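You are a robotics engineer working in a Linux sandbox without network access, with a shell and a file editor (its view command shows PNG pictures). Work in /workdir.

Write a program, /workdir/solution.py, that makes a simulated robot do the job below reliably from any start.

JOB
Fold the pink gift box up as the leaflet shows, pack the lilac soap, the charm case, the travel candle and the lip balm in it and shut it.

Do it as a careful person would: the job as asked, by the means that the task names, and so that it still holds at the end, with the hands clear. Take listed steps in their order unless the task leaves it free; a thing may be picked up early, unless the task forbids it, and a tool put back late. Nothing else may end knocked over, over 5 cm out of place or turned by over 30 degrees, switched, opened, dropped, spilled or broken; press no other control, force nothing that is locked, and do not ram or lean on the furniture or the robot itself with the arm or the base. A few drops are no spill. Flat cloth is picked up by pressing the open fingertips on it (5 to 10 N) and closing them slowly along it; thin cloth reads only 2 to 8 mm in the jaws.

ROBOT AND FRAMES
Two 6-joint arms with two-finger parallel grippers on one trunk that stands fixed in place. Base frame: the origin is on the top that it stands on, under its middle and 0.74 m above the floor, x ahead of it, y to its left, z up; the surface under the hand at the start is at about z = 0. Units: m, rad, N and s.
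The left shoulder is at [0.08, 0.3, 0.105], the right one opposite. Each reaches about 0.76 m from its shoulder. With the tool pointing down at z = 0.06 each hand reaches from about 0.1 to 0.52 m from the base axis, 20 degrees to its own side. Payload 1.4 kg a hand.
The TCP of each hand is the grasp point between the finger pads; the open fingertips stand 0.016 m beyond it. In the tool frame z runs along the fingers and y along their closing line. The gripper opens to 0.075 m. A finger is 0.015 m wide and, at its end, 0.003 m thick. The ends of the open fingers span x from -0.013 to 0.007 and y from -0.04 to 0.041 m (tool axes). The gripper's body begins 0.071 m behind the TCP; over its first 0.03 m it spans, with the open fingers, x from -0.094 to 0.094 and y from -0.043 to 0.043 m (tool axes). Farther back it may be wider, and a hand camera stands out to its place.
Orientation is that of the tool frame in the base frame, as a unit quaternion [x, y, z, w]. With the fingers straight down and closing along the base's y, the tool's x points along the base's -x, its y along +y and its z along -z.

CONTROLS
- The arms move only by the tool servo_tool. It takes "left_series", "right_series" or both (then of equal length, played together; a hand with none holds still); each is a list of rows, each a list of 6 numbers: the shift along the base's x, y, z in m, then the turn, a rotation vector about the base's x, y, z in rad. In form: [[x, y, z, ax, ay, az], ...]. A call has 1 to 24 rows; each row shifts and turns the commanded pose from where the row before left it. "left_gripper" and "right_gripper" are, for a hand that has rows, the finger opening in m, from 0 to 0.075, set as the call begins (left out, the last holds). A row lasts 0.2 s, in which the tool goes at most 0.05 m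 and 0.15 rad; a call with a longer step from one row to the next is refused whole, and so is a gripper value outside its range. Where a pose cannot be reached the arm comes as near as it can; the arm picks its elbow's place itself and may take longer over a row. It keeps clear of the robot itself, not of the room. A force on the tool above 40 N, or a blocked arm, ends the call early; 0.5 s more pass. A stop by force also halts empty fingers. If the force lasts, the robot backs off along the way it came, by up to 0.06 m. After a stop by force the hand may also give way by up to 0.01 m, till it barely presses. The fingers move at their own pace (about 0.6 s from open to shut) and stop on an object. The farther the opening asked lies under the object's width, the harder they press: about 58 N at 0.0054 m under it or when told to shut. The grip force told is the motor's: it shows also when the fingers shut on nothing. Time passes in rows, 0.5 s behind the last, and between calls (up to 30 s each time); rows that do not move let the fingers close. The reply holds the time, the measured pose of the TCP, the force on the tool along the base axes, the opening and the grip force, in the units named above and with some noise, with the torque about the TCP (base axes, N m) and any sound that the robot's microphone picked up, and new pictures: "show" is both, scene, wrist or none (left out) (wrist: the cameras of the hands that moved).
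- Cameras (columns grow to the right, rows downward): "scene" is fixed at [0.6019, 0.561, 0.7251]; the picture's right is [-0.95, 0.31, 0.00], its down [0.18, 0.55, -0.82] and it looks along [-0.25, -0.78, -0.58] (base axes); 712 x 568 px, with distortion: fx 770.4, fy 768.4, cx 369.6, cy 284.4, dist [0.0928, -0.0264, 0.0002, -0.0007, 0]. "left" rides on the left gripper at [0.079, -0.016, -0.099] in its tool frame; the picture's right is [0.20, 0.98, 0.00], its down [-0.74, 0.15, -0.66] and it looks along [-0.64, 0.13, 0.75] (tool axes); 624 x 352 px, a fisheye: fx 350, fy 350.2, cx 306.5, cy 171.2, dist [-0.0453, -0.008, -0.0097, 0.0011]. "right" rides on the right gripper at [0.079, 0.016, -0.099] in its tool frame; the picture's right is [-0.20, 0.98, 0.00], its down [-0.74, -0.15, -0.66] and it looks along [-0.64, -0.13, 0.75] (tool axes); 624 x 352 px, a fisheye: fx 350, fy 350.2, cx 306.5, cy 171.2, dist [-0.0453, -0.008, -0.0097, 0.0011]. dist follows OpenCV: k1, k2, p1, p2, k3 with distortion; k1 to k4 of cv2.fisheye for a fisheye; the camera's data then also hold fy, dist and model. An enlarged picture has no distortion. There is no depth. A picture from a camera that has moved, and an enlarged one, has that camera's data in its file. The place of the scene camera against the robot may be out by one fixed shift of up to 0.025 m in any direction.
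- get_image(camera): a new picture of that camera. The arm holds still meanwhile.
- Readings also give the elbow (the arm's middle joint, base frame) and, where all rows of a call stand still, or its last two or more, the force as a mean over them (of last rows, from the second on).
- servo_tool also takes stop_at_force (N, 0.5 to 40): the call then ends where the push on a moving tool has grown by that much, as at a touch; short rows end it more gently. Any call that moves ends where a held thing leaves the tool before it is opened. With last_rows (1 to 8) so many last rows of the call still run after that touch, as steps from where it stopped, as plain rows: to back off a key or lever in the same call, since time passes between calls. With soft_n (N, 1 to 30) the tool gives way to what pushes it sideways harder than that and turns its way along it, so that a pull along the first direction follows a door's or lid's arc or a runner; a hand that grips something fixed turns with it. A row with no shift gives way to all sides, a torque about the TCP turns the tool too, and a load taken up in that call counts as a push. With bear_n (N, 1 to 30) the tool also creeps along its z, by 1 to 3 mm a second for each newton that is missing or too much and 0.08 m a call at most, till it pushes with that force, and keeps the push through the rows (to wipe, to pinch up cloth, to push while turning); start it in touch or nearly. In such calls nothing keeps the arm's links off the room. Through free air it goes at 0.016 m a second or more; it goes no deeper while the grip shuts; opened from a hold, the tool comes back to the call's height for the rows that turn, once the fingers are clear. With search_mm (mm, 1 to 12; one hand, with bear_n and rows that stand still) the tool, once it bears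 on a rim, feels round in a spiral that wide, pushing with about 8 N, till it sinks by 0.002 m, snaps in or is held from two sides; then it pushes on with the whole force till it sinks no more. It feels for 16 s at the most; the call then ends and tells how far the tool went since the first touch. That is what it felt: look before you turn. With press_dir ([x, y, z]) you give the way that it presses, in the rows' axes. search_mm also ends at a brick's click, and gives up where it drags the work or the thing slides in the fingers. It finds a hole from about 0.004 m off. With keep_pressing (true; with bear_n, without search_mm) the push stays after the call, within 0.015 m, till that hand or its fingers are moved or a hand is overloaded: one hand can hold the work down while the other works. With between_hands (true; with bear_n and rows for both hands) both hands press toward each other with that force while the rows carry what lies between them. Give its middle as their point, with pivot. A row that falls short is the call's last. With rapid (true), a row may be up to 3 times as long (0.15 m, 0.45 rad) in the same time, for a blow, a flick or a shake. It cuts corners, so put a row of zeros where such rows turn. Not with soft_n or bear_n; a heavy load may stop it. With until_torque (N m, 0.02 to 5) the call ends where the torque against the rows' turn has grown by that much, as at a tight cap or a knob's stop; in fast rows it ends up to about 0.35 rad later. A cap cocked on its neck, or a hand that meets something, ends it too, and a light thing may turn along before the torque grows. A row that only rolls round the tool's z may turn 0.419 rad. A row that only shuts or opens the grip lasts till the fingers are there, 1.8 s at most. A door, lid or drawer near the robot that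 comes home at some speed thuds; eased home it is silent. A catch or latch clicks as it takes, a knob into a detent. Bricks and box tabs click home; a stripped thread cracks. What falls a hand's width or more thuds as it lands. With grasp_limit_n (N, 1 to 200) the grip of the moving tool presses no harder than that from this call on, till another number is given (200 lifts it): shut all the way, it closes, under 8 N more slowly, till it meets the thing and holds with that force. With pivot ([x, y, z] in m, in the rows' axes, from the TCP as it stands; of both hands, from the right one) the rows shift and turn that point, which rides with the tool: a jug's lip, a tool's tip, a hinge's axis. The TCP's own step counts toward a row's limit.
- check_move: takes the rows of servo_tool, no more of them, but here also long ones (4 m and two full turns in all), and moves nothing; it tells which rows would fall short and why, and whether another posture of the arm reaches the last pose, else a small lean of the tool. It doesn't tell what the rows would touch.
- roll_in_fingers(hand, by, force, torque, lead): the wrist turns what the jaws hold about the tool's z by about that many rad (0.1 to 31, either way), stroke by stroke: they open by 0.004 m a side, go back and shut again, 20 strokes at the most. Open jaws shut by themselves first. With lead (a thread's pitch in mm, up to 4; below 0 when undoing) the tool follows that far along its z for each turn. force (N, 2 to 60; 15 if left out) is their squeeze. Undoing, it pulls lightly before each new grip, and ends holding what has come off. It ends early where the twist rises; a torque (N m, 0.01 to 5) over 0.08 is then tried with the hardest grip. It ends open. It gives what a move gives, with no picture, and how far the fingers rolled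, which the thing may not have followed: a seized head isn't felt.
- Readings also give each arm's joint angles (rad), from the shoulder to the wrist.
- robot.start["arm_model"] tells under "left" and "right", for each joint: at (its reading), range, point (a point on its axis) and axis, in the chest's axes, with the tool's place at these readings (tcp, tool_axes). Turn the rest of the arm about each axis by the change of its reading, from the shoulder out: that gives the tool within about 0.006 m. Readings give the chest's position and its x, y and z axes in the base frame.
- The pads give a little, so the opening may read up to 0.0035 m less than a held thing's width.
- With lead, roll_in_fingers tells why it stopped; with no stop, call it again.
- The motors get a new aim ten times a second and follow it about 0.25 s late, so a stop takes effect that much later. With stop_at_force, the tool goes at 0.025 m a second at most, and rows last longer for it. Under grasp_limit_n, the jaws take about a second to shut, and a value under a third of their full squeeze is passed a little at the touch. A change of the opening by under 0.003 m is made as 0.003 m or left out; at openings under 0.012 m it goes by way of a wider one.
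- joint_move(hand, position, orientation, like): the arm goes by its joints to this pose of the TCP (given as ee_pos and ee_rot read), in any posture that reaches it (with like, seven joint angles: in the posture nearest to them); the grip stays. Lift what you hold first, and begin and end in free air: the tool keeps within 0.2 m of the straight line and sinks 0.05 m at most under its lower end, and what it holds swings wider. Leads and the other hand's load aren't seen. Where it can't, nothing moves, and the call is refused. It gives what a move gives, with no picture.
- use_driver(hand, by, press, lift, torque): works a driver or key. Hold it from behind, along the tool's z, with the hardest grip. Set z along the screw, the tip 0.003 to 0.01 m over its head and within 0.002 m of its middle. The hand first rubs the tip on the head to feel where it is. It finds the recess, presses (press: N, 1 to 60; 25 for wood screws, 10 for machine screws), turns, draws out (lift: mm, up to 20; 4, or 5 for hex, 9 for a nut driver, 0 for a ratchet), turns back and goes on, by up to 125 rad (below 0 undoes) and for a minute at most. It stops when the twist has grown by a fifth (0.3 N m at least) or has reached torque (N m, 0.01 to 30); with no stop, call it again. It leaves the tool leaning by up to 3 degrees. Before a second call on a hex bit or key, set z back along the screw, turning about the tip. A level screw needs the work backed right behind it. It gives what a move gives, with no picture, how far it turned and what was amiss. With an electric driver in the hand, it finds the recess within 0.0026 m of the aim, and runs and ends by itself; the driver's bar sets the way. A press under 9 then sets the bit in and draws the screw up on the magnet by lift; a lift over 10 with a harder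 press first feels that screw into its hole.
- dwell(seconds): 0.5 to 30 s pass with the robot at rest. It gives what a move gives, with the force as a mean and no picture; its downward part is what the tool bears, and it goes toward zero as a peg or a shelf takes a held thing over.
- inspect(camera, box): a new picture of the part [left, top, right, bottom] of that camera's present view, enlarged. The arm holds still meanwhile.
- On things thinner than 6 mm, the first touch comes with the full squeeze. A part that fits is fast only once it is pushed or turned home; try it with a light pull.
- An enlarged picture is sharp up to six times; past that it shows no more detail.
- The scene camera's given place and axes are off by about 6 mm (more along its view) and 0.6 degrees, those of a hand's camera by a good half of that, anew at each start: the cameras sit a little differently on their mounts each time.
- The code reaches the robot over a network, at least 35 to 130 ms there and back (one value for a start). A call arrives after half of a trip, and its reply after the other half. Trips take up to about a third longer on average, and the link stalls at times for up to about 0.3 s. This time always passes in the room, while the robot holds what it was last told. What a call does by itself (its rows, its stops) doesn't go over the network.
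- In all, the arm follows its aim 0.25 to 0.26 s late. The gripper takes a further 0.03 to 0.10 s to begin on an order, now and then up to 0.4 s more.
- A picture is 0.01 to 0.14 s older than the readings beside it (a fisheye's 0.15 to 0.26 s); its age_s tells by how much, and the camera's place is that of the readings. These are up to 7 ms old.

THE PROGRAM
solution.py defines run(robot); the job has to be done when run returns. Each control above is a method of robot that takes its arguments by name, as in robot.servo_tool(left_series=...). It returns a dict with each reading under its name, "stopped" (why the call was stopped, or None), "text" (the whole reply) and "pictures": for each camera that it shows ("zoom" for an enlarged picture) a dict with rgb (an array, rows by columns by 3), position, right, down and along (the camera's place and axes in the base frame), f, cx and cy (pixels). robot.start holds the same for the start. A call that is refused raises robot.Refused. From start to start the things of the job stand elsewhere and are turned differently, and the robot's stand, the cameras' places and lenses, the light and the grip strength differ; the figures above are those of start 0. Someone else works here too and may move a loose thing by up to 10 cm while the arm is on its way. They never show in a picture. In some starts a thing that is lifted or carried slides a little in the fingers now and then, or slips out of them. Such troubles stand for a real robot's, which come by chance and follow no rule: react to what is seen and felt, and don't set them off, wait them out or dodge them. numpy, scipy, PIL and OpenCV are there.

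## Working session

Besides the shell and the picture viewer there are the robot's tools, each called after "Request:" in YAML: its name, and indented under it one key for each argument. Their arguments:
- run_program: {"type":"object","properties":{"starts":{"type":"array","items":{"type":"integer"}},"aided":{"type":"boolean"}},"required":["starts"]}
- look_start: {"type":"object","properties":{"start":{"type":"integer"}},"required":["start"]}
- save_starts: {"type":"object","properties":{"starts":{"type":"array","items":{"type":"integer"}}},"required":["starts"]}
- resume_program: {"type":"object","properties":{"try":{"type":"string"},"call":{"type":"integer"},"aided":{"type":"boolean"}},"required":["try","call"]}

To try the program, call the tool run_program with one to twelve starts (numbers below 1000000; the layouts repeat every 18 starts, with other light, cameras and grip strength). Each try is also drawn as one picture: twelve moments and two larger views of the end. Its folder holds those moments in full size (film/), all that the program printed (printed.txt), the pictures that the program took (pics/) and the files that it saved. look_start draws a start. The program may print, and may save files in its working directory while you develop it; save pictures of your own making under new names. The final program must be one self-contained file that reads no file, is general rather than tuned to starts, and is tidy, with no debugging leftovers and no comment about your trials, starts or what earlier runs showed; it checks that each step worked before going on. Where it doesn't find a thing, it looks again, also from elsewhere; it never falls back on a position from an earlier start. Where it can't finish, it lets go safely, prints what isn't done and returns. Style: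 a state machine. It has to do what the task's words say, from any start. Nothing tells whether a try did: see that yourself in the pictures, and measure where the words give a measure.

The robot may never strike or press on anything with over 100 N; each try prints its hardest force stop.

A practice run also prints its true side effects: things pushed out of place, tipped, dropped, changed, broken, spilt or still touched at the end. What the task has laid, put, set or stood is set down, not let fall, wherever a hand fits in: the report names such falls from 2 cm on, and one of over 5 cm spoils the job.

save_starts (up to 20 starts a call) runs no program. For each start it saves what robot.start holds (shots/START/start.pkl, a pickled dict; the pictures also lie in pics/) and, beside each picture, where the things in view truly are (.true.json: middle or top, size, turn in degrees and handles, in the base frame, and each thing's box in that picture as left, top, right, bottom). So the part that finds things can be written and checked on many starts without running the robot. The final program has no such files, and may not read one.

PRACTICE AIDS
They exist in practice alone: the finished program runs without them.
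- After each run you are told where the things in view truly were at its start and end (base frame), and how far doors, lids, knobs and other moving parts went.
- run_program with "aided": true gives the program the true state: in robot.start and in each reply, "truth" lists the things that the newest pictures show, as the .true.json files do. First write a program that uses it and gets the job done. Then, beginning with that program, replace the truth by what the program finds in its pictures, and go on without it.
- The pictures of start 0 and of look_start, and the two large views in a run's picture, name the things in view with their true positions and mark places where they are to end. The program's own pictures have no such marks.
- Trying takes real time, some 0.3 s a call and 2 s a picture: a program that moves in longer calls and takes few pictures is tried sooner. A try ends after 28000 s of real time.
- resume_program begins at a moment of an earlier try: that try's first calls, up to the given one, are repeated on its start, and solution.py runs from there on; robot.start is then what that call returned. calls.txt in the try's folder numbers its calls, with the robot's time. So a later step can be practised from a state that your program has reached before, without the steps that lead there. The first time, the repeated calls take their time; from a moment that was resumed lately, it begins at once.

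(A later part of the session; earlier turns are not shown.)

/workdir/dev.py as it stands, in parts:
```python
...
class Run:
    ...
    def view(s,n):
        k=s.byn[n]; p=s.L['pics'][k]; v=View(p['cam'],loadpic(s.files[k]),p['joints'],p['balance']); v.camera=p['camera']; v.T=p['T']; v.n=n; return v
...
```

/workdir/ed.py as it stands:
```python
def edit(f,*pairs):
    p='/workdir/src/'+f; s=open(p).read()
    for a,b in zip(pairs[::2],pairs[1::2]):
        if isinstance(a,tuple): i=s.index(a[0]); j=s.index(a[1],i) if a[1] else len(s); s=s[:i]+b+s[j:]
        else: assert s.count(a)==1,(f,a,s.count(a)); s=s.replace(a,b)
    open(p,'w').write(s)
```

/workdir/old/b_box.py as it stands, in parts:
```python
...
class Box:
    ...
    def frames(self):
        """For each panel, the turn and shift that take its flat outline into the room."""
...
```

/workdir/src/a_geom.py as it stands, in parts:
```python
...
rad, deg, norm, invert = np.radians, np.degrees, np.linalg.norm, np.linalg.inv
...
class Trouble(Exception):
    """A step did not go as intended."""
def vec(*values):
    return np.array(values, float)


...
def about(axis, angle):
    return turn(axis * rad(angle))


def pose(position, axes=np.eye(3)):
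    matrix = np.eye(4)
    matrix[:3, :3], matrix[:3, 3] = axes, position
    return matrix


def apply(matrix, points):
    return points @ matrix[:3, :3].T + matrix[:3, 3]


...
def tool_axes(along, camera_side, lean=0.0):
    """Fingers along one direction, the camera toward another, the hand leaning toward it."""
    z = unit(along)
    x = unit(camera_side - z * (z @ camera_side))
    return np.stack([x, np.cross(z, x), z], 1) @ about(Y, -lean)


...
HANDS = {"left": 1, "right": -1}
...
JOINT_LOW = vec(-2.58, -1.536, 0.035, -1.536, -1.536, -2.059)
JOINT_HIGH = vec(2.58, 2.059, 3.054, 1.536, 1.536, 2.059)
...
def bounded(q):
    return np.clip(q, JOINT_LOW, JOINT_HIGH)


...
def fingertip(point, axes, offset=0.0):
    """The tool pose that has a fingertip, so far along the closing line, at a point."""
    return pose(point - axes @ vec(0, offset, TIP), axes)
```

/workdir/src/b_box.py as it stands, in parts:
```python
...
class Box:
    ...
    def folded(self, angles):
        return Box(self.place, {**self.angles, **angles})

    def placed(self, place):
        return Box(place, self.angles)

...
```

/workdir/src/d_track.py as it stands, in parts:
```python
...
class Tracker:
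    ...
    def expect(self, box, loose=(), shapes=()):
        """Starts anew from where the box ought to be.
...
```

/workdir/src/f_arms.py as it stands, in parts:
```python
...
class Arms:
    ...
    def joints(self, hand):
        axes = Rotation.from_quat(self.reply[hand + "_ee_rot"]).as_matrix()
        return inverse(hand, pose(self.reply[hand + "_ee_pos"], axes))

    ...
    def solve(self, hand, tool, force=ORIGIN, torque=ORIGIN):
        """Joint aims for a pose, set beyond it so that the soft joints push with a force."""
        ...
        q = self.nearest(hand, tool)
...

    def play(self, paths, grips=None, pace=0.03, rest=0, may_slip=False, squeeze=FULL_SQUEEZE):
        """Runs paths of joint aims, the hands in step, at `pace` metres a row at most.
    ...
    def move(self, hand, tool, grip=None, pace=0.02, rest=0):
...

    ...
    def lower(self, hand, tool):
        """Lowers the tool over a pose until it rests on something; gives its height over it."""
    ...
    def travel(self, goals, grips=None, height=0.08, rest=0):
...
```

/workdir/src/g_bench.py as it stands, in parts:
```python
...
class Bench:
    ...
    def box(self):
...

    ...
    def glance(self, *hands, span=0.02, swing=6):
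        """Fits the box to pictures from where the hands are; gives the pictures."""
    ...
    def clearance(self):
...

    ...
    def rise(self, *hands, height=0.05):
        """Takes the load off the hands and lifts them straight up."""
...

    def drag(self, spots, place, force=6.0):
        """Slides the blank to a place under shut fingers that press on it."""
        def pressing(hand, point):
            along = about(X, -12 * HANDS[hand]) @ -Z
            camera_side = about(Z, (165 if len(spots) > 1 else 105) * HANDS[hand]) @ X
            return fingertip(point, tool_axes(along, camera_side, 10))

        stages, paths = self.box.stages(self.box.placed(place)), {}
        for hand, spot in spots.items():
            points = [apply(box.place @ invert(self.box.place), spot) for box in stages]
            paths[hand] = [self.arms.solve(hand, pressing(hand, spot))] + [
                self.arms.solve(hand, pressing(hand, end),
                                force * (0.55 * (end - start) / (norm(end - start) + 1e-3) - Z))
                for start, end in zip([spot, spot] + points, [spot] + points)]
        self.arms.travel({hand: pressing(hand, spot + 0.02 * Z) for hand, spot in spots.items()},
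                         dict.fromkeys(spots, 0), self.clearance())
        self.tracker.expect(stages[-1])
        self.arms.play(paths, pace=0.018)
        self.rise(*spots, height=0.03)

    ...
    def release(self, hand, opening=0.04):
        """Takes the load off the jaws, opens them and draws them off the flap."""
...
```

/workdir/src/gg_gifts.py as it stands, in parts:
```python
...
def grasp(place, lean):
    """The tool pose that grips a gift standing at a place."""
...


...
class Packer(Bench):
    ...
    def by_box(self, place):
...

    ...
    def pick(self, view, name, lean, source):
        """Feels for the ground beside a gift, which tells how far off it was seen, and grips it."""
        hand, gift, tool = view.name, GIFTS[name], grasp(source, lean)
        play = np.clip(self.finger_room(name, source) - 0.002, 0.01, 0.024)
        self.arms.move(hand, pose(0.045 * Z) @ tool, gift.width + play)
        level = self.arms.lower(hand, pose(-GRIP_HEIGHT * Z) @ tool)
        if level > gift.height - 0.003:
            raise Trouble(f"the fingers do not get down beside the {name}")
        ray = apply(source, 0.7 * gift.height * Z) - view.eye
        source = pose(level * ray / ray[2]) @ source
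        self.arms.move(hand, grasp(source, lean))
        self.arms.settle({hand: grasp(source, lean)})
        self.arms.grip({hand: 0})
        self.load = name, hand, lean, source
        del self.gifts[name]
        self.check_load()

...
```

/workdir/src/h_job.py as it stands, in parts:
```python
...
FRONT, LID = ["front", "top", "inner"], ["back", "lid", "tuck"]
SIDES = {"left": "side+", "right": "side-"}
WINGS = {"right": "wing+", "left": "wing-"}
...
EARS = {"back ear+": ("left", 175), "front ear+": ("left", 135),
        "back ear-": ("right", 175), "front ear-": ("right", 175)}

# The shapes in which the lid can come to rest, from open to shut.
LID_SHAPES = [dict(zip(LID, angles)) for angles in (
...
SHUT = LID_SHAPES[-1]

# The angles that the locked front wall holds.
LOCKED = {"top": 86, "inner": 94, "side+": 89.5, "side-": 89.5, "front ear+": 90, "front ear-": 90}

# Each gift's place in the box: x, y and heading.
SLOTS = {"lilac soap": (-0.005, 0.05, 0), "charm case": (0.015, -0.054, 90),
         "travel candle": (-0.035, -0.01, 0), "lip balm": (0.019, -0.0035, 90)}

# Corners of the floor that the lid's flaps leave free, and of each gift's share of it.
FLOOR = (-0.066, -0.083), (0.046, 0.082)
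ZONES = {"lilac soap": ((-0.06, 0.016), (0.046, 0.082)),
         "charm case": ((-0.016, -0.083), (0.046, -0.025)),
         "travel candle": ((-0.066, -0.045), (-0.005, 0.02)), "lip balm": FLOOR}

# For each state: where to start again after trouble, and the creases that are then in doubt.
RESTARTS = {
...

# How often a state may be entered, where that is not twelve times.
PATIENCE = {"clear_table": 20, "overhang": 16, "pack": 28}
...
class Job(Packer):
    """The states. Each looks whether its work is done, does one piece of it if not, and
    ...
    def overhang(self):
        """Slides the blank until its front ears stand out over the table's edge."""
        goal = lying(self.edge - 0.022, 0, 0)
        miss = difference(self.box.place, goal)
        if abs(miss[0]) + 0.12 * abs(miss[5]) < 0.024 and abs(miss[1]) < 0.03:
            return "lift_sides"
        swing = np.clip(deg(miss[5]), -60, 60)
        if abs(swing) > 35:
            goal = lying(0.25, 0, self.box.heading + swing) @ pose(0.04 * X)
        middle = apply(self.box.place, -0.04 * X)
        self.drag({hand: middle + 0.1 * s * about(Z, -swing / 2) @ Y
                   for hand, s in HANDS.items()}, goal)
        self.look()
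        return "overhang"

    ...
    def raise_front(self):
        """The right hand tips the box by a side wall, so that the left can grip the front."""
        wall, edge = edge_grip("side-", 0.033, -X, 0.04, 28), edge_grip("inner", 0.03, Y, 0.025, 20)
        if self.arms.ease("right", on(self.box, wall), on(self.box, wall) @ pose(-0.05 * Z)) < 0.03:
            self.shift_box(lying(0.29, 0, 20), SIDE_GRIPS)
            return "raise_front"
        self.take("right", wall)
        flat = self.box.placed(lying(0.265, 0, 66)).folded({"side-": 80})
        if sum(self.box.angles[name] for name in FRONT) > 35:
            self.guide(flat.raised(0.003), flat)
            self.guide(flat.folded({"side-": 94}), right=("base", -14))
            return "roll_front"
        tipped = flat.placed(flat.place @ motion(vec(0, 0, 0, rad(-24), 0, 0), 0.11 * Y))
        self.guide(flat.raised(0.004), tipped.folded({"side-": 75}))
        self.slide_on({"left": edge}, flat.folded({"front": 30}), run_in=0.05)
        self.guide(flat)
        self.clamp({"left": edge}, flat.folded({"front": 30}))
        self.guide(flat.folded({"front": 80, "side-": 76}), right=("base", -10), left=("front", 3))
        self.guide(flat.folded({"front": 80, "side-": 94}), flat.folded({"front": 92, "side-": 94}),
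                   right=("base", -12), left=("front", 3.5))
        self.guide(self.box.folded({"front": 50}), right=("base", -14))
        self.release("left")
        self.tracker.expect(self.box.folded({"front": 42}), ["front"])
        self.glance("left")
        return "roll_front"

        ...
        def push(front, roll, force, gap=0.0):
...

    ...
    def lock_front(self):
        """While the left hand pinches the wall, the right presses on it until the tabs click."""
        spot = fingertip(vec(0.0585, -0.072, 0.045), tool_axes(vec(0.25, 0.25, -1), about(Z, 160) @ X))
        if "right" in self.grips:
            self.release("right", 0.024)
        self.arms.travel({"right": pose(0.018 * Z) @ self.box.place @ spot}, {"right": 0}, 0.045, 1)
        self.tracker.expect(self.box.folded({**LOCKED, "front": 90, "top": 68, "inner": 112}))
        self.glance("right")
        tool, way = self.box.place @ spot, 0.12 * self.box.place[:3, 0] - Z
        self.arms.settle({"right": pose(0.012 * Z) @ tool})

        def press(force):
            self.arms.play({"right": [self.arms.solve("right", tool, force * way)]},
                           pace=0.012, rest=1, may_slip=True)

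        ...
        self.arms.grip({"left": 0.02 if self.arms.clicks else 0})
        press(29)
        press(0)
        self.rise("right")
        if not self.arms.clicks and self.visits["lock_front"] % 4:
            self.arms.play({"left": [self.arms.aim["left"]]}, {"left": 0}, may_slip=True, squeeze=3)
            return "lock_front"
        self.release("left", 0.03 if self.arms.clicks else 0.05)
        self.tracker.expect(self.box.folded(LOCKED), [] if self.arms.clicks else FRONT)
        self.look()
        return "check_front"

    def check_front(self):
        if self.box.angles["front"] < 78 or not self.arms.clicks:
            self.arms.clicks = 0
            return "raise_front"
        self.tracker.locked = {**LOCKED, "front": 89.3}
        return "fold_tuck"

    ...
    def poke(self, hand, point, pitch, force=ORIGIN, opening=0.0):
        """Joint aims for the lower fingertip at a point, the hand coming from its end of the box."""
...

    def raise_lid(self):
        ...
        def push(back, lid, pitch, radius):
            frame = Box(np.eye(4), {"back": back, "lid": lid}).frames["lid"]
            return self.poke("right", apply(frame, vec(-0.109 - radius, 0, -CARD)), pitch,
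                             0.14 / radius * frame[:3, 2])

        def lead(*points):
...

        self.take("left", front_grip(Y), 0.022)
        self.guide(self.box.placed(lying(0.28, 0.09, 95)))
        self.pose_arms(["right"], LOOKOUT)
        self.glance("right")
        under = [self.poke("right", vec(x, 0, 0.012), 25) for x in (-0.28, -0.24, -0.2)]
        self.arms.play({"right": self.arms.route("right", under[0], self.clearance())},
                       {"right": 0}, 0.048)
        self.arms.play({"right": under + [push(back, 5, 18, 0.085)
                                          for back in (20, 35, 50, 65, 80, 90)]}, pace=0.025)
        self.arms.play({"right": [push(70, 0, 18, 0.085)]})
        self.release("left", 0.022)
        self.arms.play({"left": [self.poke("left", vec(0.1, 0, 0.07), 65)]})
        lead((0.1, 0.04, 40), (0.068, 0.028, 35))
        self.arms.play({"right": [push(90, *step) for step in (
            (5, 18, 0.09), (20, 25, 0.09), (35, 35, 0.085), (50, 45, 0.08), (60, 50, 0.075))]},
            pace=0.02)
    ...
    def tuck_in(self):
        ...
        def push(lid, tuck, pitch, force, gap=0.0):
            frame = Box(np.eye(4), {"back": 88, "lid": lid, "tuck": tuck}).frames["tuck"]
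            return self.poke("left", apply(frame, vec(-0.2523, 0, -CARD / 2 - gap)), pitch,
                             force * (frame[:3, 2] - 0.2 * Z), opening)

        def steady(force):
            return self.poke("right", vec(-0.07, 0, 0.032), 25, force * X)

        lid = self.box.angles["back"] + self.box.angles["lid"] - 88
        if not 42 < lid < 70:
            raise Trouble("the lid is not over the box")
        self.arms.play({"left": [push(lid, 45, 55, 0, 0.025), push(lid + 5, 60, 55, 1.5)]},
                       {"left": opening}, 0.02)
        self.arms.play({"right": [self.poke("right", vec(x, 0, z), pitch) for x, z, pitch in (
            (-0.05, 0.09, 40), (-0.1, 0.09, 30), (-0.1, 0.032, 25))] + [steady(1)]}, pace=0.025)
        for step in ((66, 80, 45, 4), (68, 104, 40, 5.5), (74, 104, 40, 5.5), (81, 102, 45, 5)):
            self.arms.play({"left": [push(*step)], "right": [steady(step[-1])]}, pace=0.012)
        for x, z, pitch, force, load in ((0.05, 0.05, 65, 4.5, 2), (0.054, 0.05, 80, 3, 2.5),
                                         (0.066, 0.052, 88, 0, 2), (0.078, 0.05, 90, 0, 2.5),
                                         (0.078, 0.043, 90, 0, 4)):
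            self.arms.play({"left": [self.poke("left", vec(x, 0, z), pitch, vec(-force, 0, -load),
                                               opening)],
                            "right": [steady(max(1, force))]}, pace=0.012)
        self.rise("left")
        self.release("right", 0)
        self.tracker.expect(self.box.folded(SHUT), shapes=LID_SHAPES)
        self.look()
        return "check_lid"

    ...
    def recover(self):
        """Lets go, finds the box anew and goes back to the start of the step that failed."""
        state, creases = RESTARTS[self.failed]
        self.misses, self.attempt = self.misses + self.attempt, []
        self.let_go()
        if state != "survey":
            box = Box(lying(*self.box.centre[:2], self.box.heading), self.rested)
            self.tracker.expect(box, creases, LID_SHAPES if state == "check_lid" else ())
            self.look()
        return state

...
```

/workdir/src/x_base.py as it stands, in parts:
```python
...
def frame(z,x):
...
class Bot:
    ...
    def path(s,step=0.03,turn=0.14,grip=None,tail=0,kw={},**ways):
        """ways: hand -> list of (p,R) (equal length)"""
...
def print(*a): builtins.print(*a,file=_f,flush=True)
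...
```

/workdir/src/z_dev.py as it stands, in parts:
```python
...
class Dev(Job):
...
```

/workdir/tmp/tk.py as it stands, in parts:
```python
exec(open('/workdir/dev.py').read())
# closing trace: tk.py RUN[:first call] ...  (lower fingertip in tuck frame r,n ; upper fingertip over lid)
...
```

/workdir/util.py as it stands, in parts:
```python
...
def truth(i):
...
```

```bash
cd /workdir && cat > tmp/e1.py <<'EOF'
import sys; sys.path.insert(0,'/workdir')
from ed import edit
edit('a_geom.py','return np.clip(q, JOINT_LOW, JOINT_HIGH)','return np.clip(q, JOINT_LOW + 0.02, JOINT_HIGH - 0.02)')
edit('g_bench.py',('        def pressing(hand, point):','        self.tracker.expect(stages[-1])'),'''        tilt, swing = (-12, 165) if len(spots) > 1 else (10, 105)

        def pressing(hand, point):
            s = HANDS[hand]
            return fingertip(point, tool_axes(about(X, tilt * s) @ -Z, about(Z, swing * s) @ X, 10))

        self.arms.travel({hand: pressing(hand, spot + 0.025 * Z) for hand, spot in spots.items()},
                         dict.fromkeys(spots, 0), self.clearance())
        stages, paths = self.box.stages(self.box.placed(place)), {}
        for hand, spot in spots.items():
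            spot = spot + self.arms.lower(hand, pressing(hand, spot)) * Z
            points = [apply(box.place @ invert(self.box.place), spot) for box in stages]
            paths[hand] = [
                self.arms.solve(hand, pressing(hand, end),
                                force * (0.55 * (end - start) / (norm(end - start) + 1e-3) - Z))
                for start, end in zip([spot, spot] + points, [spot] + points)]
''')
edit('gg_gifts.py',('        ray = apply(source, 0.7','        self.arms.move(hand, grasp(source, lean))'),'''        if self.by_box(source):
            # The hand may rest on a wall instead.
            source = pose(max(0.0, level - 0.004) * Z) @ source
        else:
            ray = apply(source, 0.7 * gift.height * Z) - view.eye
            error = level - 0.001 - 0.006 * abs(np.sin(rad(lean)))
            source = pose((*error * ray[:2] / ray[2], level)) @ source
''')
edit('h_job.py','-0.054, 90)','-0.052, 90)',
('# The shapes in which the lid','# Each gift\'s place'),'''# The angles that the locked front wall holds.
LOCKED = {"top": 86, "inner": 94, "side+": 89.5, "side-": 89.5, "front ear+": 90, "front ear-": 90}

# The shapes in which the front and the lid can come to rest, from open to shut.
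FRONT_SHAPES = [
    {**dict(zip(FRONT, angles)), "side+": 69, "side-": 69, "front ear+": 68, "front ear-": 80}
    for angles in ((0, 0, 0), (42, 0, 0), (50, 20, 15), (50, 33, 35), (51, 40, 63))
] + [{**LOCKED, "front": 89.3}]
LID_SHAPES = [dict(zip(LID, angles)) for angles in (
    (17, 1, 44), (46, 3, 44), (46, 25, 44), (48, 40, 60), (88, 92, 86))]

''',
('# For each state: where to start','# How often a state'),'''# Where to start again after trouble in a state, if not at that state itself.
RESTARTS = {"clear_table": "survey", "centre_blank": "survey", "fold_side": "lift_sides",
            "raise_front": "check_front", "roll_front": "check_front", "lock_front": "check_front",
            "crease_wings": "fold_wing",
            "raise_lid": "check_lid", "tuck_in": "check_lid", "press_home": "check_lid"}

# What is in doubt at such a new start: the creases, and the shapes that the box may have.
DOUBTS = {"lift_sides": (SIDES.values(), []), "fold_ear": (EARS, []),
          "check_front": ([], FRONT_SHAPES), "fold_tuck": (LID, []),
          "fold_wing": (WINGS.values(), []), "check_lid": ([], LID_SHAPES)}

''',
'''            self.release("right", 0.024)
        self.arms.travel({"right": pose(0.018''','''            self.release("right", 0.024)
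            self.rise("right", height=0.025)
        self.arms.travel({"right": pose(0.018''',
'self.tracker.expect(self.box.folded(LOCKED), [] if self.arms.clicks else FRONT)','self.tracker.expect(self.box.folded(LOCKED), shapes=[] if self.arms.clicks else FRONT_SHAPES)',
'self.tracker.locked = {**LOCKED, "front": 89.3}','self.tracker.locked = FRONT_SHAPES[-1]',
'0.14 / radius * frame[:3, 2])','0.14 / max(radius, 0.035) * frame[:3, 2])',
('        self.arms.play({"right": under + [push(back, 5','        self.glance("left")\n        return "tuck_in"'),'''        lid = self.box.angles["lid"]
        if lid < 15:
            self.arms.play({"right": under + [push(back, 5, 18, 0.085)
                                              for back in (20, 35, 50, 65, 80, 90)]}, pace=0.025)
            self.arms.play({"right": [push(70, 0, 18, 0.085)]})
            swing = [push(90, *step) for step in (
                (5, 18, 0.09), (20, 25, 0.09), (35, 35, 0.085), (50, 45, 0.08))]
        else:
            # A creased lid gives way before the back wall does, so the push begins low down.
            swing = (under + [push(back, lid, 18, 0.004) for back in (45, 60, 75, 92)]
                     + [push(92, lid, 25, 0.03), push(90, 48, 40, 0.055)])
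        self.release("left", 0.022)
        self.arms.play({"left": [self.poke("left", vec(0.1, 0, 0.07), 65)]})
        lead((0.1, 0.04, 40), (0.068, 0.028, 35))
        self.arms.play({"right": swing + [push(90, 60, 50, 0.075)]}, pace=0.02)
        lead((0.115, 0.05, 40), (0.115, 0.13, 55))
        self.tracker.expect(self.box.folded({"back": 91, "lid": 54}))
''',
'''{"back": 88, "lid": lid, "tuck": tuck}).frames["tuck"]
            return self.poke("left", apply(frame, vec(-0.2523,''','''{"back": 86, "lid": lid, "tuck": tuck}).frames["tuck"]
            return self.poke("left", apply(frame, vec(-0.2543,''',
'self.box.angles["lid"] - 88\n        if not 42 < lid < 70:','self.box.angles["lid"] - 86\n        if not 44 < lid < 72:',
'push(lid + 5, 60, 55, 1.5)','push(60, 60, 55, 1.5)',
('        for step in ((66, 80, 45, 4)','        self.rise("left")\n        self.release("right", 0)'),'''        lag = 0
        for *shape, force in ((64, 80, 45, 4), (67, 104, 40, 5.5), (67, 104, 40, 5.5),
                              (74, 104, 40, 5.5), (81, 102, 45, 5)):
            self.arms.play({"left": [push(*shape, force) + lag], "right": [steady(force)]},
                           pace=0.012)
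            lag = np.clip(lag + push(*shape, 0) - self.arms.joints("left"), -0.06, 0.06)
        for x, z, pitch, force, load in ((0.05, 0.05, 65, 4.5, 2), (0.054, 0.05, 80, 3, 2.5),
                                         (0.066, 0.052, 88, 0, 2), (0.078, 0.05, 90, 0, 2.5),
                                         (0.078, 0.043, 90, 0, 4)):
            aim = self.poke("left", vec(x, 0, z), pitch, vec(-force, 0, -load), opening)
            self.arms.play({"left": [aim + lag * force / 5], "right": [steady(max(1, force))]},
                           pace=0.012)
''',
'self.tracker.expect(self.box.folded(SHUT), shapes=LID_SHAPES)','self.tracker.expect(self.box.folded(LID_SHAPES[-1]), shapes=LID_SHAPES)',
'state, creases = RESTARTS[self.failed]','state = RESTARTS.get(self.failed, self.failed)',
'self.tracker.expect(box, creases, LID_SHAPES if state == "check_lid" else ())','self.tracker.expect(box, *DOUBTS.get(state, ()))')
EOF
python3 tmp/e1.py && ./mkdev troubles=4; cat tmp/tk.py; python3 tmp/tk.py 071_start41 071_start45 | head -50
```

```text
exec(open('/workdir/dev.py').read())
# closing trace: tk.py RUN[:first call] ...  (lower fingertip in tuck frame r,n ; upper fingertip over lid)
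for r in sys.argv[1:]:
    r,*k0=r.split(':'); R=Run(r); b=None; seen=False; out=[]
    for n,name,k,x in R.L['log']:
        if x.get('truth'): b=truebox(x['truth'],b)
        w=[f for f,_ in x['where']]
        if k0 and n<int(k0[0]): continue
        if 'tuck_in' in w and name=='servo_tool' and 'look' not in w and 'release' not in w and 'rise' not in w:
            if not seen:
                S=pickle.loads([s for m,s in R.L['snaps'] if m<n][-1]); t=Tracker(); t.errors=S['errors']; T0=R.true(n-1); off=T0.place@invert(Box(*S['box']).place)
                out.append('trk %.0f/%.0f/%.0f'%tuple(S['box'][1][k] for k in LID)+' true %.0f/%.0f/%.0f:'%tuple(T0.angles[k] for k in LID))
            seen=True; B=Box(np.eye(4),b.angles); a=b.angles
            T=invert(b.place)@off@t.tool('left',inverse('left',pose(x['left_ee_pos'],Rotation.from_quat(x['left_ee_rot']).as_matrix())))
            tip=apply(invert(B.frames['tuck'])@T,vec(0,x['left_grip_width']/2,TIP))
            if len(out) not in(2,9,10): out.append('%.0f/%.0f/%.0f r%.0f n%.0f,'%(a['back'],a['lid'],a['tuck'],(-0.2323-tip[0])*1e3,tip[2]*1e3))
            else: out.append('')
        elif seen: break
    print(r,*out)
071_start41 trk 90/56/40 true 91/55/43: 86/66/57 r20 n-4,  84/74/65 r19 n-4, 84/74/91 r18 n-3, 85/78/95 r18 n-3, 86/83/95 r18 n-3, 86/85/95 r17 n-3, 86/86/91 r11 n-3,   87/91/88 r1 n-14,
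071_start45 trk 90/53/41 true 91/53/43: 88/59/59 r23 n-2,  84/72/68 r22 n-2, 84/72/94 r21 n-1, 85/75/97 r21 n-2, 86/81/99 r21 n-2, 86/83/100 r21 n-1, 86/85/91 r13 n-2,   87/92/88 r3 n-16,
```

```bash
cd /workdir && nproc; for i in 0 1 3 5 6 7 8 9 10 11 12 13 14 15 16 17; do echo "## $i"; SEED=$i python3 dry.py $i 0.38 q 2>&1 | cut -c1-200; done
```

```text
2
## 0
== END done 417 t793 (261,-298,2) h-5 
## 1
== END done 415 t800 (237,-318,2) h-15 
## 3
   warn ['raise_lid'] {('low', 'right'): -0.021}
== END done 447 t820 (201,117,2) h-5 
## 5
== END done 427 t792 (322,240,2) h26 
## 6
   warn ['raise_lid', 'lead'] {('left', 'room'): 0.004}
== END done 416 t800 (252,-288,2) h26 
## 7
== END done 412 t786 (265,-342,2) h-24 
## 8
   warn ['fold_wing', 'slide_on', 'travel'] {('low', 'left'): -0.017}
   warn ['fold_wing', 'slide_on'] {('low', 'left'): -0.017}
   warn ['raise_lid', 'lead'] {('left', 'room'): 0.002}
== END done 416 t803 (298,-316,2) h4 
## 9
== END done 416 t798 (259,-220,2) h-33 
## 10
== END done 434 t820 (210,-174,2) h-16 
## 11
== END done 408 t766 (256,297,2) h28 
## 12
   warn ['raise_lid'] {('low', 'right'): -0.017}
== END done 411 t776 (247,280,2) h26 
## 13
   warn ['raise_lid'] {('low', 'right'): -0.013}
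   warn ['raise_lid'] {('low', 'right'): -0.014}
== END done 434 t819 (268,-167,2) h13 
## 14
   warn ['fold_wing', 'slide_on', 'travel'] {('low', 'left'): -0.018}
   warn ['fold_wing', 'slide_on'] {('low', 'left'): -0.022}
   warn ['fold_wing', 'clamp'] {('low', 'left'): -0.016}
   warn ['raise_lid', 'lead'] {('left', 'room'): 0.002}
   warn ['raise_lid', 'lead'] {('left', 'room'): -0.002}
== END done 415 t792 (262,-300,2) h15 
## 15
   warn ['overhang', 'drag', 'travel'] {('left', 'room'): -0.0}
   warn ['overhang', 'drag', '<lambda>', 'lower'] {('left', 'room'): -0.004}
   warn ['overhang', 'drag', '<lambda>', 'lower'] {('left', 'room'): -0.007}
   warn ['overhang', 'drag', '<lambda>', 'lower'] {('left', 'room'): -0.008}
   warn ['overhang', 'drag'] {('left', 'room'): -0.013}
   warn ['raise_lid'] {('low', 'right'): -0.016}
== END done 442 t806 (198,74,2) h1 
## 16
   warn ['overhang', 'drag'] {('left', 'room'): -0.003}
   warn ['raise_lid'] {('low', 'right'): -0.013}
== END done 477 t865 (178,80,2) h176 
## 17
   warn ['fold_wing', 'slide_on', 'travel'] {('low', 'left'): -0.013}
   warn ['fold_wing', 'slide_on'] {('low', 'left'): -0.014}
   warn ['raise_lid', 'lead'] {('left', 'room'): 0.003}
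== END done 435 t818 (226,-205,2) h-25 
```

```bash
cd /workdir && python3 - <<'EOF'
from ed import edit
edit('h_job.py','''        middle = apply(self.box.place, -0.04 * X)
''','''        middle = apply(self.box.place, -0.04 * X)
        middle[0] += np.clip(0.22 - middle[0], 0, 0.05)
''')
EOF
ls shots/2/pics shots/4/pics; cat dev.py util.py; python3 - <<'EOF'
import cv2,numpy as np
rows=[]
for s in (2,4):
    a=cv2.imread(f'/workdir/shots/{s}/pics/000_scene.png'); l=cv2.imread(f'/workdir/shots/{s}/pics/000_left.png'); r=cv2.imread(f'/workdir/shots/{s}/pics/000_right.png')
    b=np.vstack([l,r]); b=cv2.resize(b,(int(b.shape[1]*568/b.shape[0]),568)); rows.append(np.hstack([a,b]))
cv2.imwrite('/workdir/tmp/a.png',np.vstack(rows))
EOF
python3 - <<'EOF'
import sys; sys.path.insert(0,'/workdir')
from util import *
for s in range(18):
    T=truth(s)
    print(s,[(n[:9],t['centre'],t.get('yaw'),t.get('size') if 'leaf' in n else '') for n,t in T.items() if 'centre' in t and (s in(2,4) or 'leaf' in n)])
EOF
```

```text
shots/2/pics:
000_left.json
000_left.png
000_left.true.json
000_right.json
000_right.png
000_right.true.json
000_scene.json
000_scene.png
000_scene.true.json

shots/4/pics:
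000_left.json
000_left.png
000_left.true.json
000_right.json
000_right.png
000_right.true.json
000_scene.json
000_scene.png
000_scene.true.json
import glob,json,pickle,sys,copy,os
sys.path.insert(0,'/workdir')
for f in sorted(glob.glob('/workdir/src/[a-h]*_*.py')): exec(compile(open(f).read(),f,'exec'))
from util import loadpic
exec(open('/workdir/src/y_truth.py').read())
def draw(view,box,match=None,s=2,col=(255,255,0),im=None):
    if im is None: im=cv2.resize(np.ascontiguousarray(np.asarray(view.lens['rgb'])[:,:,::-1]),None,fx=s,fy=s,interpolation=cv2.INTER_CUBIC)
    for n,F in (box.frames.items() if box else ()):
        o=PANELS[n].outline; P=apply(F,np.concatenate([np.linspace(a,b,int(norm(a-b)/0.004)+2) for a,b in zip(o,np.roll(o,-1,0))]))
        P=P+F[:3,2]*CARD/2*np.sign((view.eye-F[:3,3])@F[:3,2])
        for p in view.project(P)[~box.hides(view.eye,P)]: cv2.circle(im,(int((p[0]+.5)*s),int((p[1]+.5)*s)),1,col,-1)
    if match is not None:
        for p in match[3]: cv2.circle(im,(int((p[0]+.5)*s),int((p[1]+.5)*s)),1,(0,0,255),-1)
    return im
def sheet(ims,cols,W=None,f='/workdir/tmp/a.png'):
    W=W or ims[0].shape[1]; ims=[cv2.resize(a,(W,a.shape[0]*W//a.shape[1]),interpolation=cv2.INTER_AREA) for a in ims]; H=max(len(a) for a in ims)
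    ims=[np.pad(a,((0,H-len(a)+2),(0,2),(0,0))) for a in ims]
    while len(ims)%cols: ims.append(ims[0]*0)
    cv2.imwrite(f,np.vstack([np.hstack(ims[k:k+cols]) for k in range(0,len(ims),cols)]))
class Run:
    def __init__(s,r):
        s.d=sorted(glob.glob('/workdir/runs/'+r.rstrip('/')+'*'))[0]; s.L=pickle.load(open(s.d+'/log.pkl','rb'))
        s.files=[x[:-4] for x in sorted(glob.glob(s.d+'/pics/*.png'),key=lambda s:int(s.split('/')[-1].split('_')[0])) if '/000_' not in x]
        s.files=s.files[len(s.files)-sum(e[1] in("get_image","inspect") for e in s.L["log"]):]
        s.byn={p['n']:k for k,p in s.L['pics'].items()}; s.log={e[0]:e for e in s.L['log']}
    def view(s,n):
        k=s.byn[n]; p=s.L['pics'][k]; v=View(p['cam'],loadpic(s.files[k]),p['joints'],p['balance']); v.camera=p['camera']; v.T=p['T']; v.n=n; return v
    def calls(s,fn): return [n for n in s.byn if any(w[0]==fn for w in s.log[n][3]['where'])]
    def true(s,n):
        b=None
        for e in s.L['log']:
            if e[0]>n: break
            if e[3].get('truth'): b=truebox(e[3]['truth'],b)
        return b
import json,pickle,numpy as np,cv2
def load(i): return pickle.load(open(f'/workdir/shots/{i}/start.pkl','rb'))
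def truth(i):
    T={}
    for c in ['left','right','scene']:
        for t in json.load(open(f'/workdir/shots/{i}/pics/000_{c}.true.json'))['things']: T[t['name']]=t
    return T
def loadpic(path):
    p=json.load(open(path+'.json')); p['rgb']=cv2.imread(path+'.png')[:,:,::-1].copy()
    for k in ('position','right','down','along'): p[k]=np.array(p[k])
    return p
def proj(p,P):
    P=np.asarray(P,float); d=P-p['position']
    x=d@p['right']; y=d@p['down']; z=d@p['along']
    m=p.get('model')
    if m=='fisheye':
        r=np.hypot(x,y)+1e-12; th=np.arctan2(r,z); k=p['dist']; t2=th*th
        td=th*(1+t2*(k[0]+t2*(k[1]+t2*(k[2]+t2*k[3])))); td=np.where(th>1.3,9,td); x=x/r*td; y=y/r*td
    else:
        z=np.maximum(z,1e-3); x=x/z;y=y/z
        if m=='radial':
            k1,k2,p1,p2,k3=p['dist']; r2=np.minimum(x*x+y*y,1.2); s=1+r2*(k1+r2*(k2+r2*k3))
            x,y=x*s+2*p1*x*y+p2*(r2+2*x*x),y*s+p1*(r2+2*y*y)+2*p2*x*y
    return np.stack([p['f']*x+p['cx'],p.get('fy',p['f'])*y+p['cy']],-1)
def boxframe(T):
    c=np.array(T['pink gift box']['centre'][:2]); a=np.array(T['pink gift box inner wall']['centre'][:2])-np.array(T['pink gift box back wall']['centre'][:2])
    return c,np.arctan2(a[1],a[0])
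def topview(p,x0,x1,y0,y1,res,z=0,c=(0,0),yaw=0):
    xs=np.arange(x1,x0,-res); ys=np.arange(y1,y0,-res)
    X,Y=np.meshgrid(xs,ys,indexing='ij')
    P=np.stack([c[0]+X*np.cos(yaw)-Y*np.sin(yaw),c[1]+X*np.sin(yaw)+Y*np.cos(yaw),X*0+z],-1)
    uv=proj(p,P).astype(np.float32)
    return cv2.remap(np.ascontiguousarray(p['rgb'][:,:,::-1]),uv[...,0],uv[...,1],cv2.INTER_LINEAR)
0 []
1 []
2 [('pink gift', [0.262, 0.269, 0.002], -110.0, ''), ('lilac soa', [0.514, 0.425, 0.013], -10.0, ''), ('charm cas', [0.47, 0.541, 0.015], 48.0, ''), ('travel ca', [0.183, 0.087, 0.014], 58.0, ''), ('lip balm', [0.131, 0.042, 0.012], -72.0, ''), ('pink gift', [0.214, 0.406, 0.002], None, ''), ('leaflet', [0.5, -0.023, 0.133], -141.0, [0.42, 0.193, 0.265]), ('pink gift', [0.299, 0.376, 0.002], None, ''), ('pink gift', [0.132, 0.315, 0.002], None, ''), ('pink gift', [0.155, 0.307, 0.002], None, ''), ('pink gift', [0.178, 0.299, 0.002], None, ''), ('pink gift', [0.382, 0.346, 0.002], None, ''), ('pink gift', [0.391, 0.114, 0.002], None, ''), ('pink gift', [0.139, 0.193, 0.002], None, ''), ('pink gift', [0.345, 0.24, 0.002], None, '')]
3 []
4 [('pink gift', [0.279, -0.375, 0.002], -18.0, ''), ('lilac soa', [0.154, -0.106, 0.013], -106.0, ''), ('charm cas', [0.037, -0.109, 0.015], -102.0, ''), ('travel ca', [0.477, -0.445, 0.014], 169.0, ''), ('lip balm', [0.28, -0.601, 0.012], -128.0, ''), ('pink gift', [0.413, -0.326, 0.002], None, ''), ('pink gift', [0.429, -0.241, 0.002], None, ''), ('pink gift', [0.305, -0.291, 0.002], None, ''), ('pink gift', [0.33, -0.212, 0.002], None, ''), ('pink gift', [0.386, -0.41, 0.002], None, ''), ('pink gift', [0.354, -0.137, 0.002], None, ''), ('pink gift', [0.233, -0.178, 0.002], None, ''), ('pink gift', [0.197, -0.258, 0.002], None, ''), ('pink gift', [0.359, -0.496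, 0.002], None, ''), ('pink gift', [0.252, -0.459, 0.002], None, '')]
5 []
6 []
7 []
8 []
9 []
10 []
11 []
12 []
13 []
14 []
15 []
16 []
17 []
```

View /workdir/tmp/a.png

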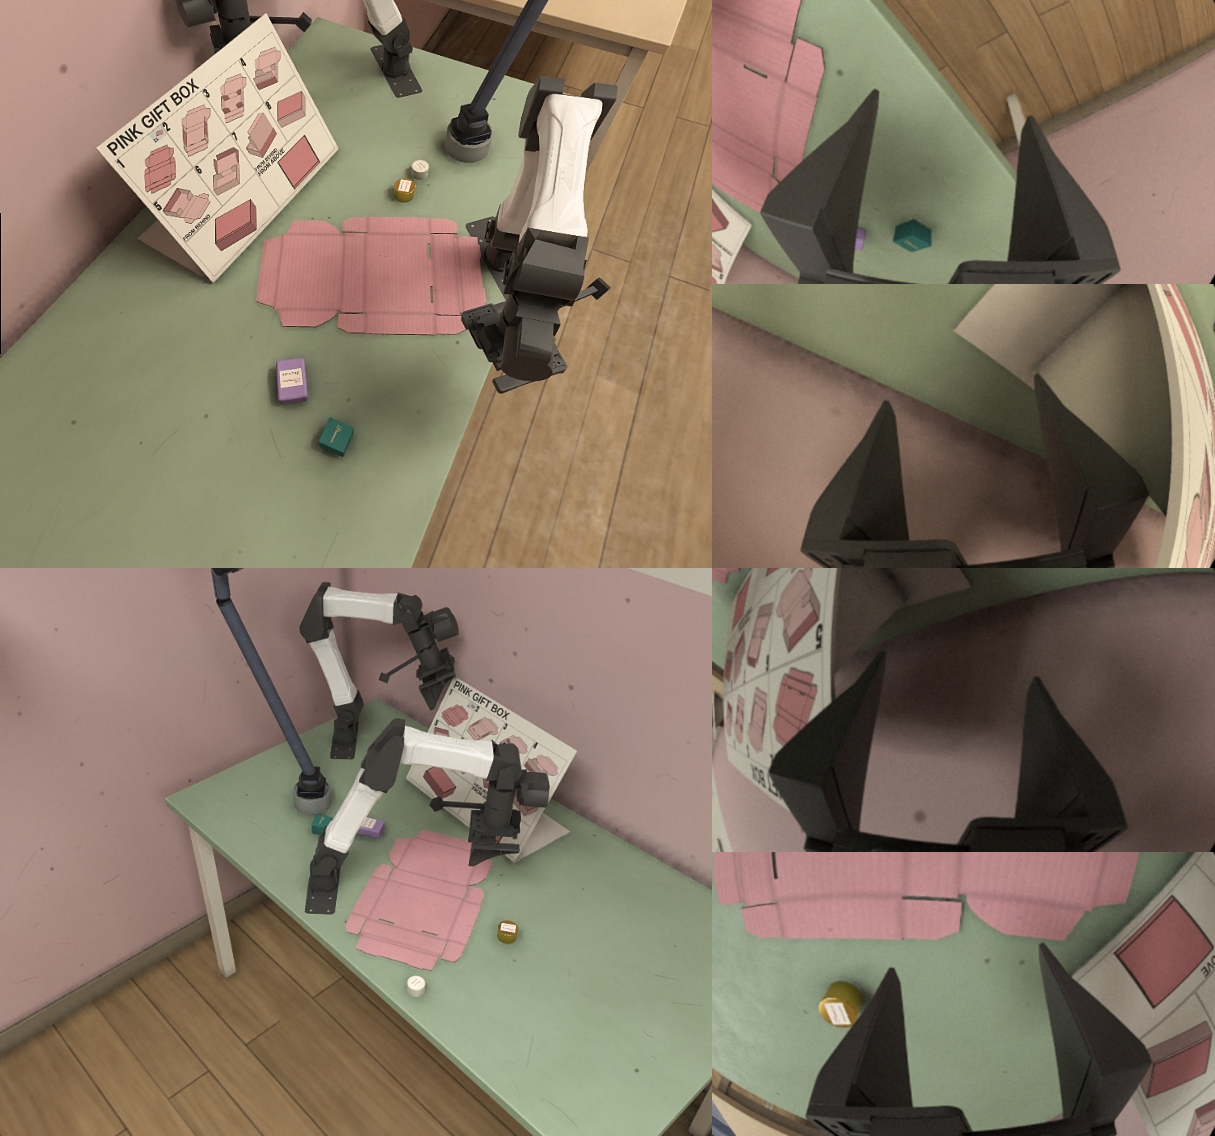

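```bash
cd /workdir && cat > tmp/x_inject.py <<'EOF'

LAYOUTS={0:(.261,-.298),1:(.237,-.318),2:(.262,.269),3:(.201,.117),4:(.279,-.375),5:(.322,.24),6:(.252,-.288),7:(.265,-.342),8:(.298,-.315),9:(.259,-.22),10:(.21,-.174),11:(.256,.297),12:(.247,.28),13:(.268,-.167),14:(.262,-.3),15:(.198,.074),16:(.178,.081),17:(.227,-.205)}
YAWS=[85,75,-110,85,-18,116,116,66,94,57,74,118,116,103,105,91,-94,65]
def layout(s):
    t=[t for t in s.robot.start['truth'] if t['name']=='pink gift box'][0]
    return min(LAYOUTS,key=lambda k:norm(vec(*LAYOUTS[k])-t['centre'][:2])+0.002*abs(YAWS[k]-t['yaw']))
def lock_front(s):
    if layout(s) in eval(OPT.get('lockfail','()')) and s.visits['lock_front']==1: raise Trouble('INJECTED')
    return Job.lock_front(s)
def tuck_in(s):
    k=eval(OPT.get('lidfail','{}')).get(layout(s))
    if k is not None and s.visits['tuck_in']==1:
        play=s.arms.play; left=[k]
        def counted(*a,**kw):
            left[0]-=1
            if left[0]<0: del s.arms.play; raise Trouble('INJECTED')
            return play(*a,**kw)
        s.arms.play=counted
    return Job.tuck_in(s)
Dev.lock_front=lock_front; Dev.tuck_in=tuck_in
EOF
./mkdev troubles=4 extra=tmp/x_inject.py 'lockfail=(10,17)' 'lidfail={0:0,12:4}' && python3 dry.py 12 0.38 q && python3 dry.py 10 0.38 q; python3 dry.py 15 0.38 q
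```

```text
!! TROUBLE INJECTED ['tuck_in', 'tuck_in', 'counted']
== END done 433 t817 (247,280,2) h26 
!! TROUBLE INJECTED ['lock_front']
   warn ['recover', 'recover', 'let_go', 'release'] {('body', 'body'): 0.021}
   warn ['recover', 'recover', 'let_go', 'release', 'grip'] {('body', 'body'): 0.021}
   warn ['recover', 'recover', 'let_go', 'release'] {('body', 'body'): 0.023}
   warn ['pack', 'cc', 'carry', 'carry', 'pick', 'pick', '<lambda>', 'lower'] {('right', 'room'): 0.001}
== END done 478 t887 (210,-174,2) h-16 
   warn ['clear_table', 'park', 'cc', 'carry', 'carry', 'ferry'] {('body', 'cam'): 0.023}
   warn ['overhang', 'drag', '<lambda>', 'lower'] {('left', 'room'): 0.003}
   warn ['overhang', 'drag', '<lambda>', 'lower'] {('left', 'room'): 0.001}
   warn ['overhang', 'drag'] {('left', 'room'): -0.006}
== END done 442 t806 (198,74,2) h1 
```

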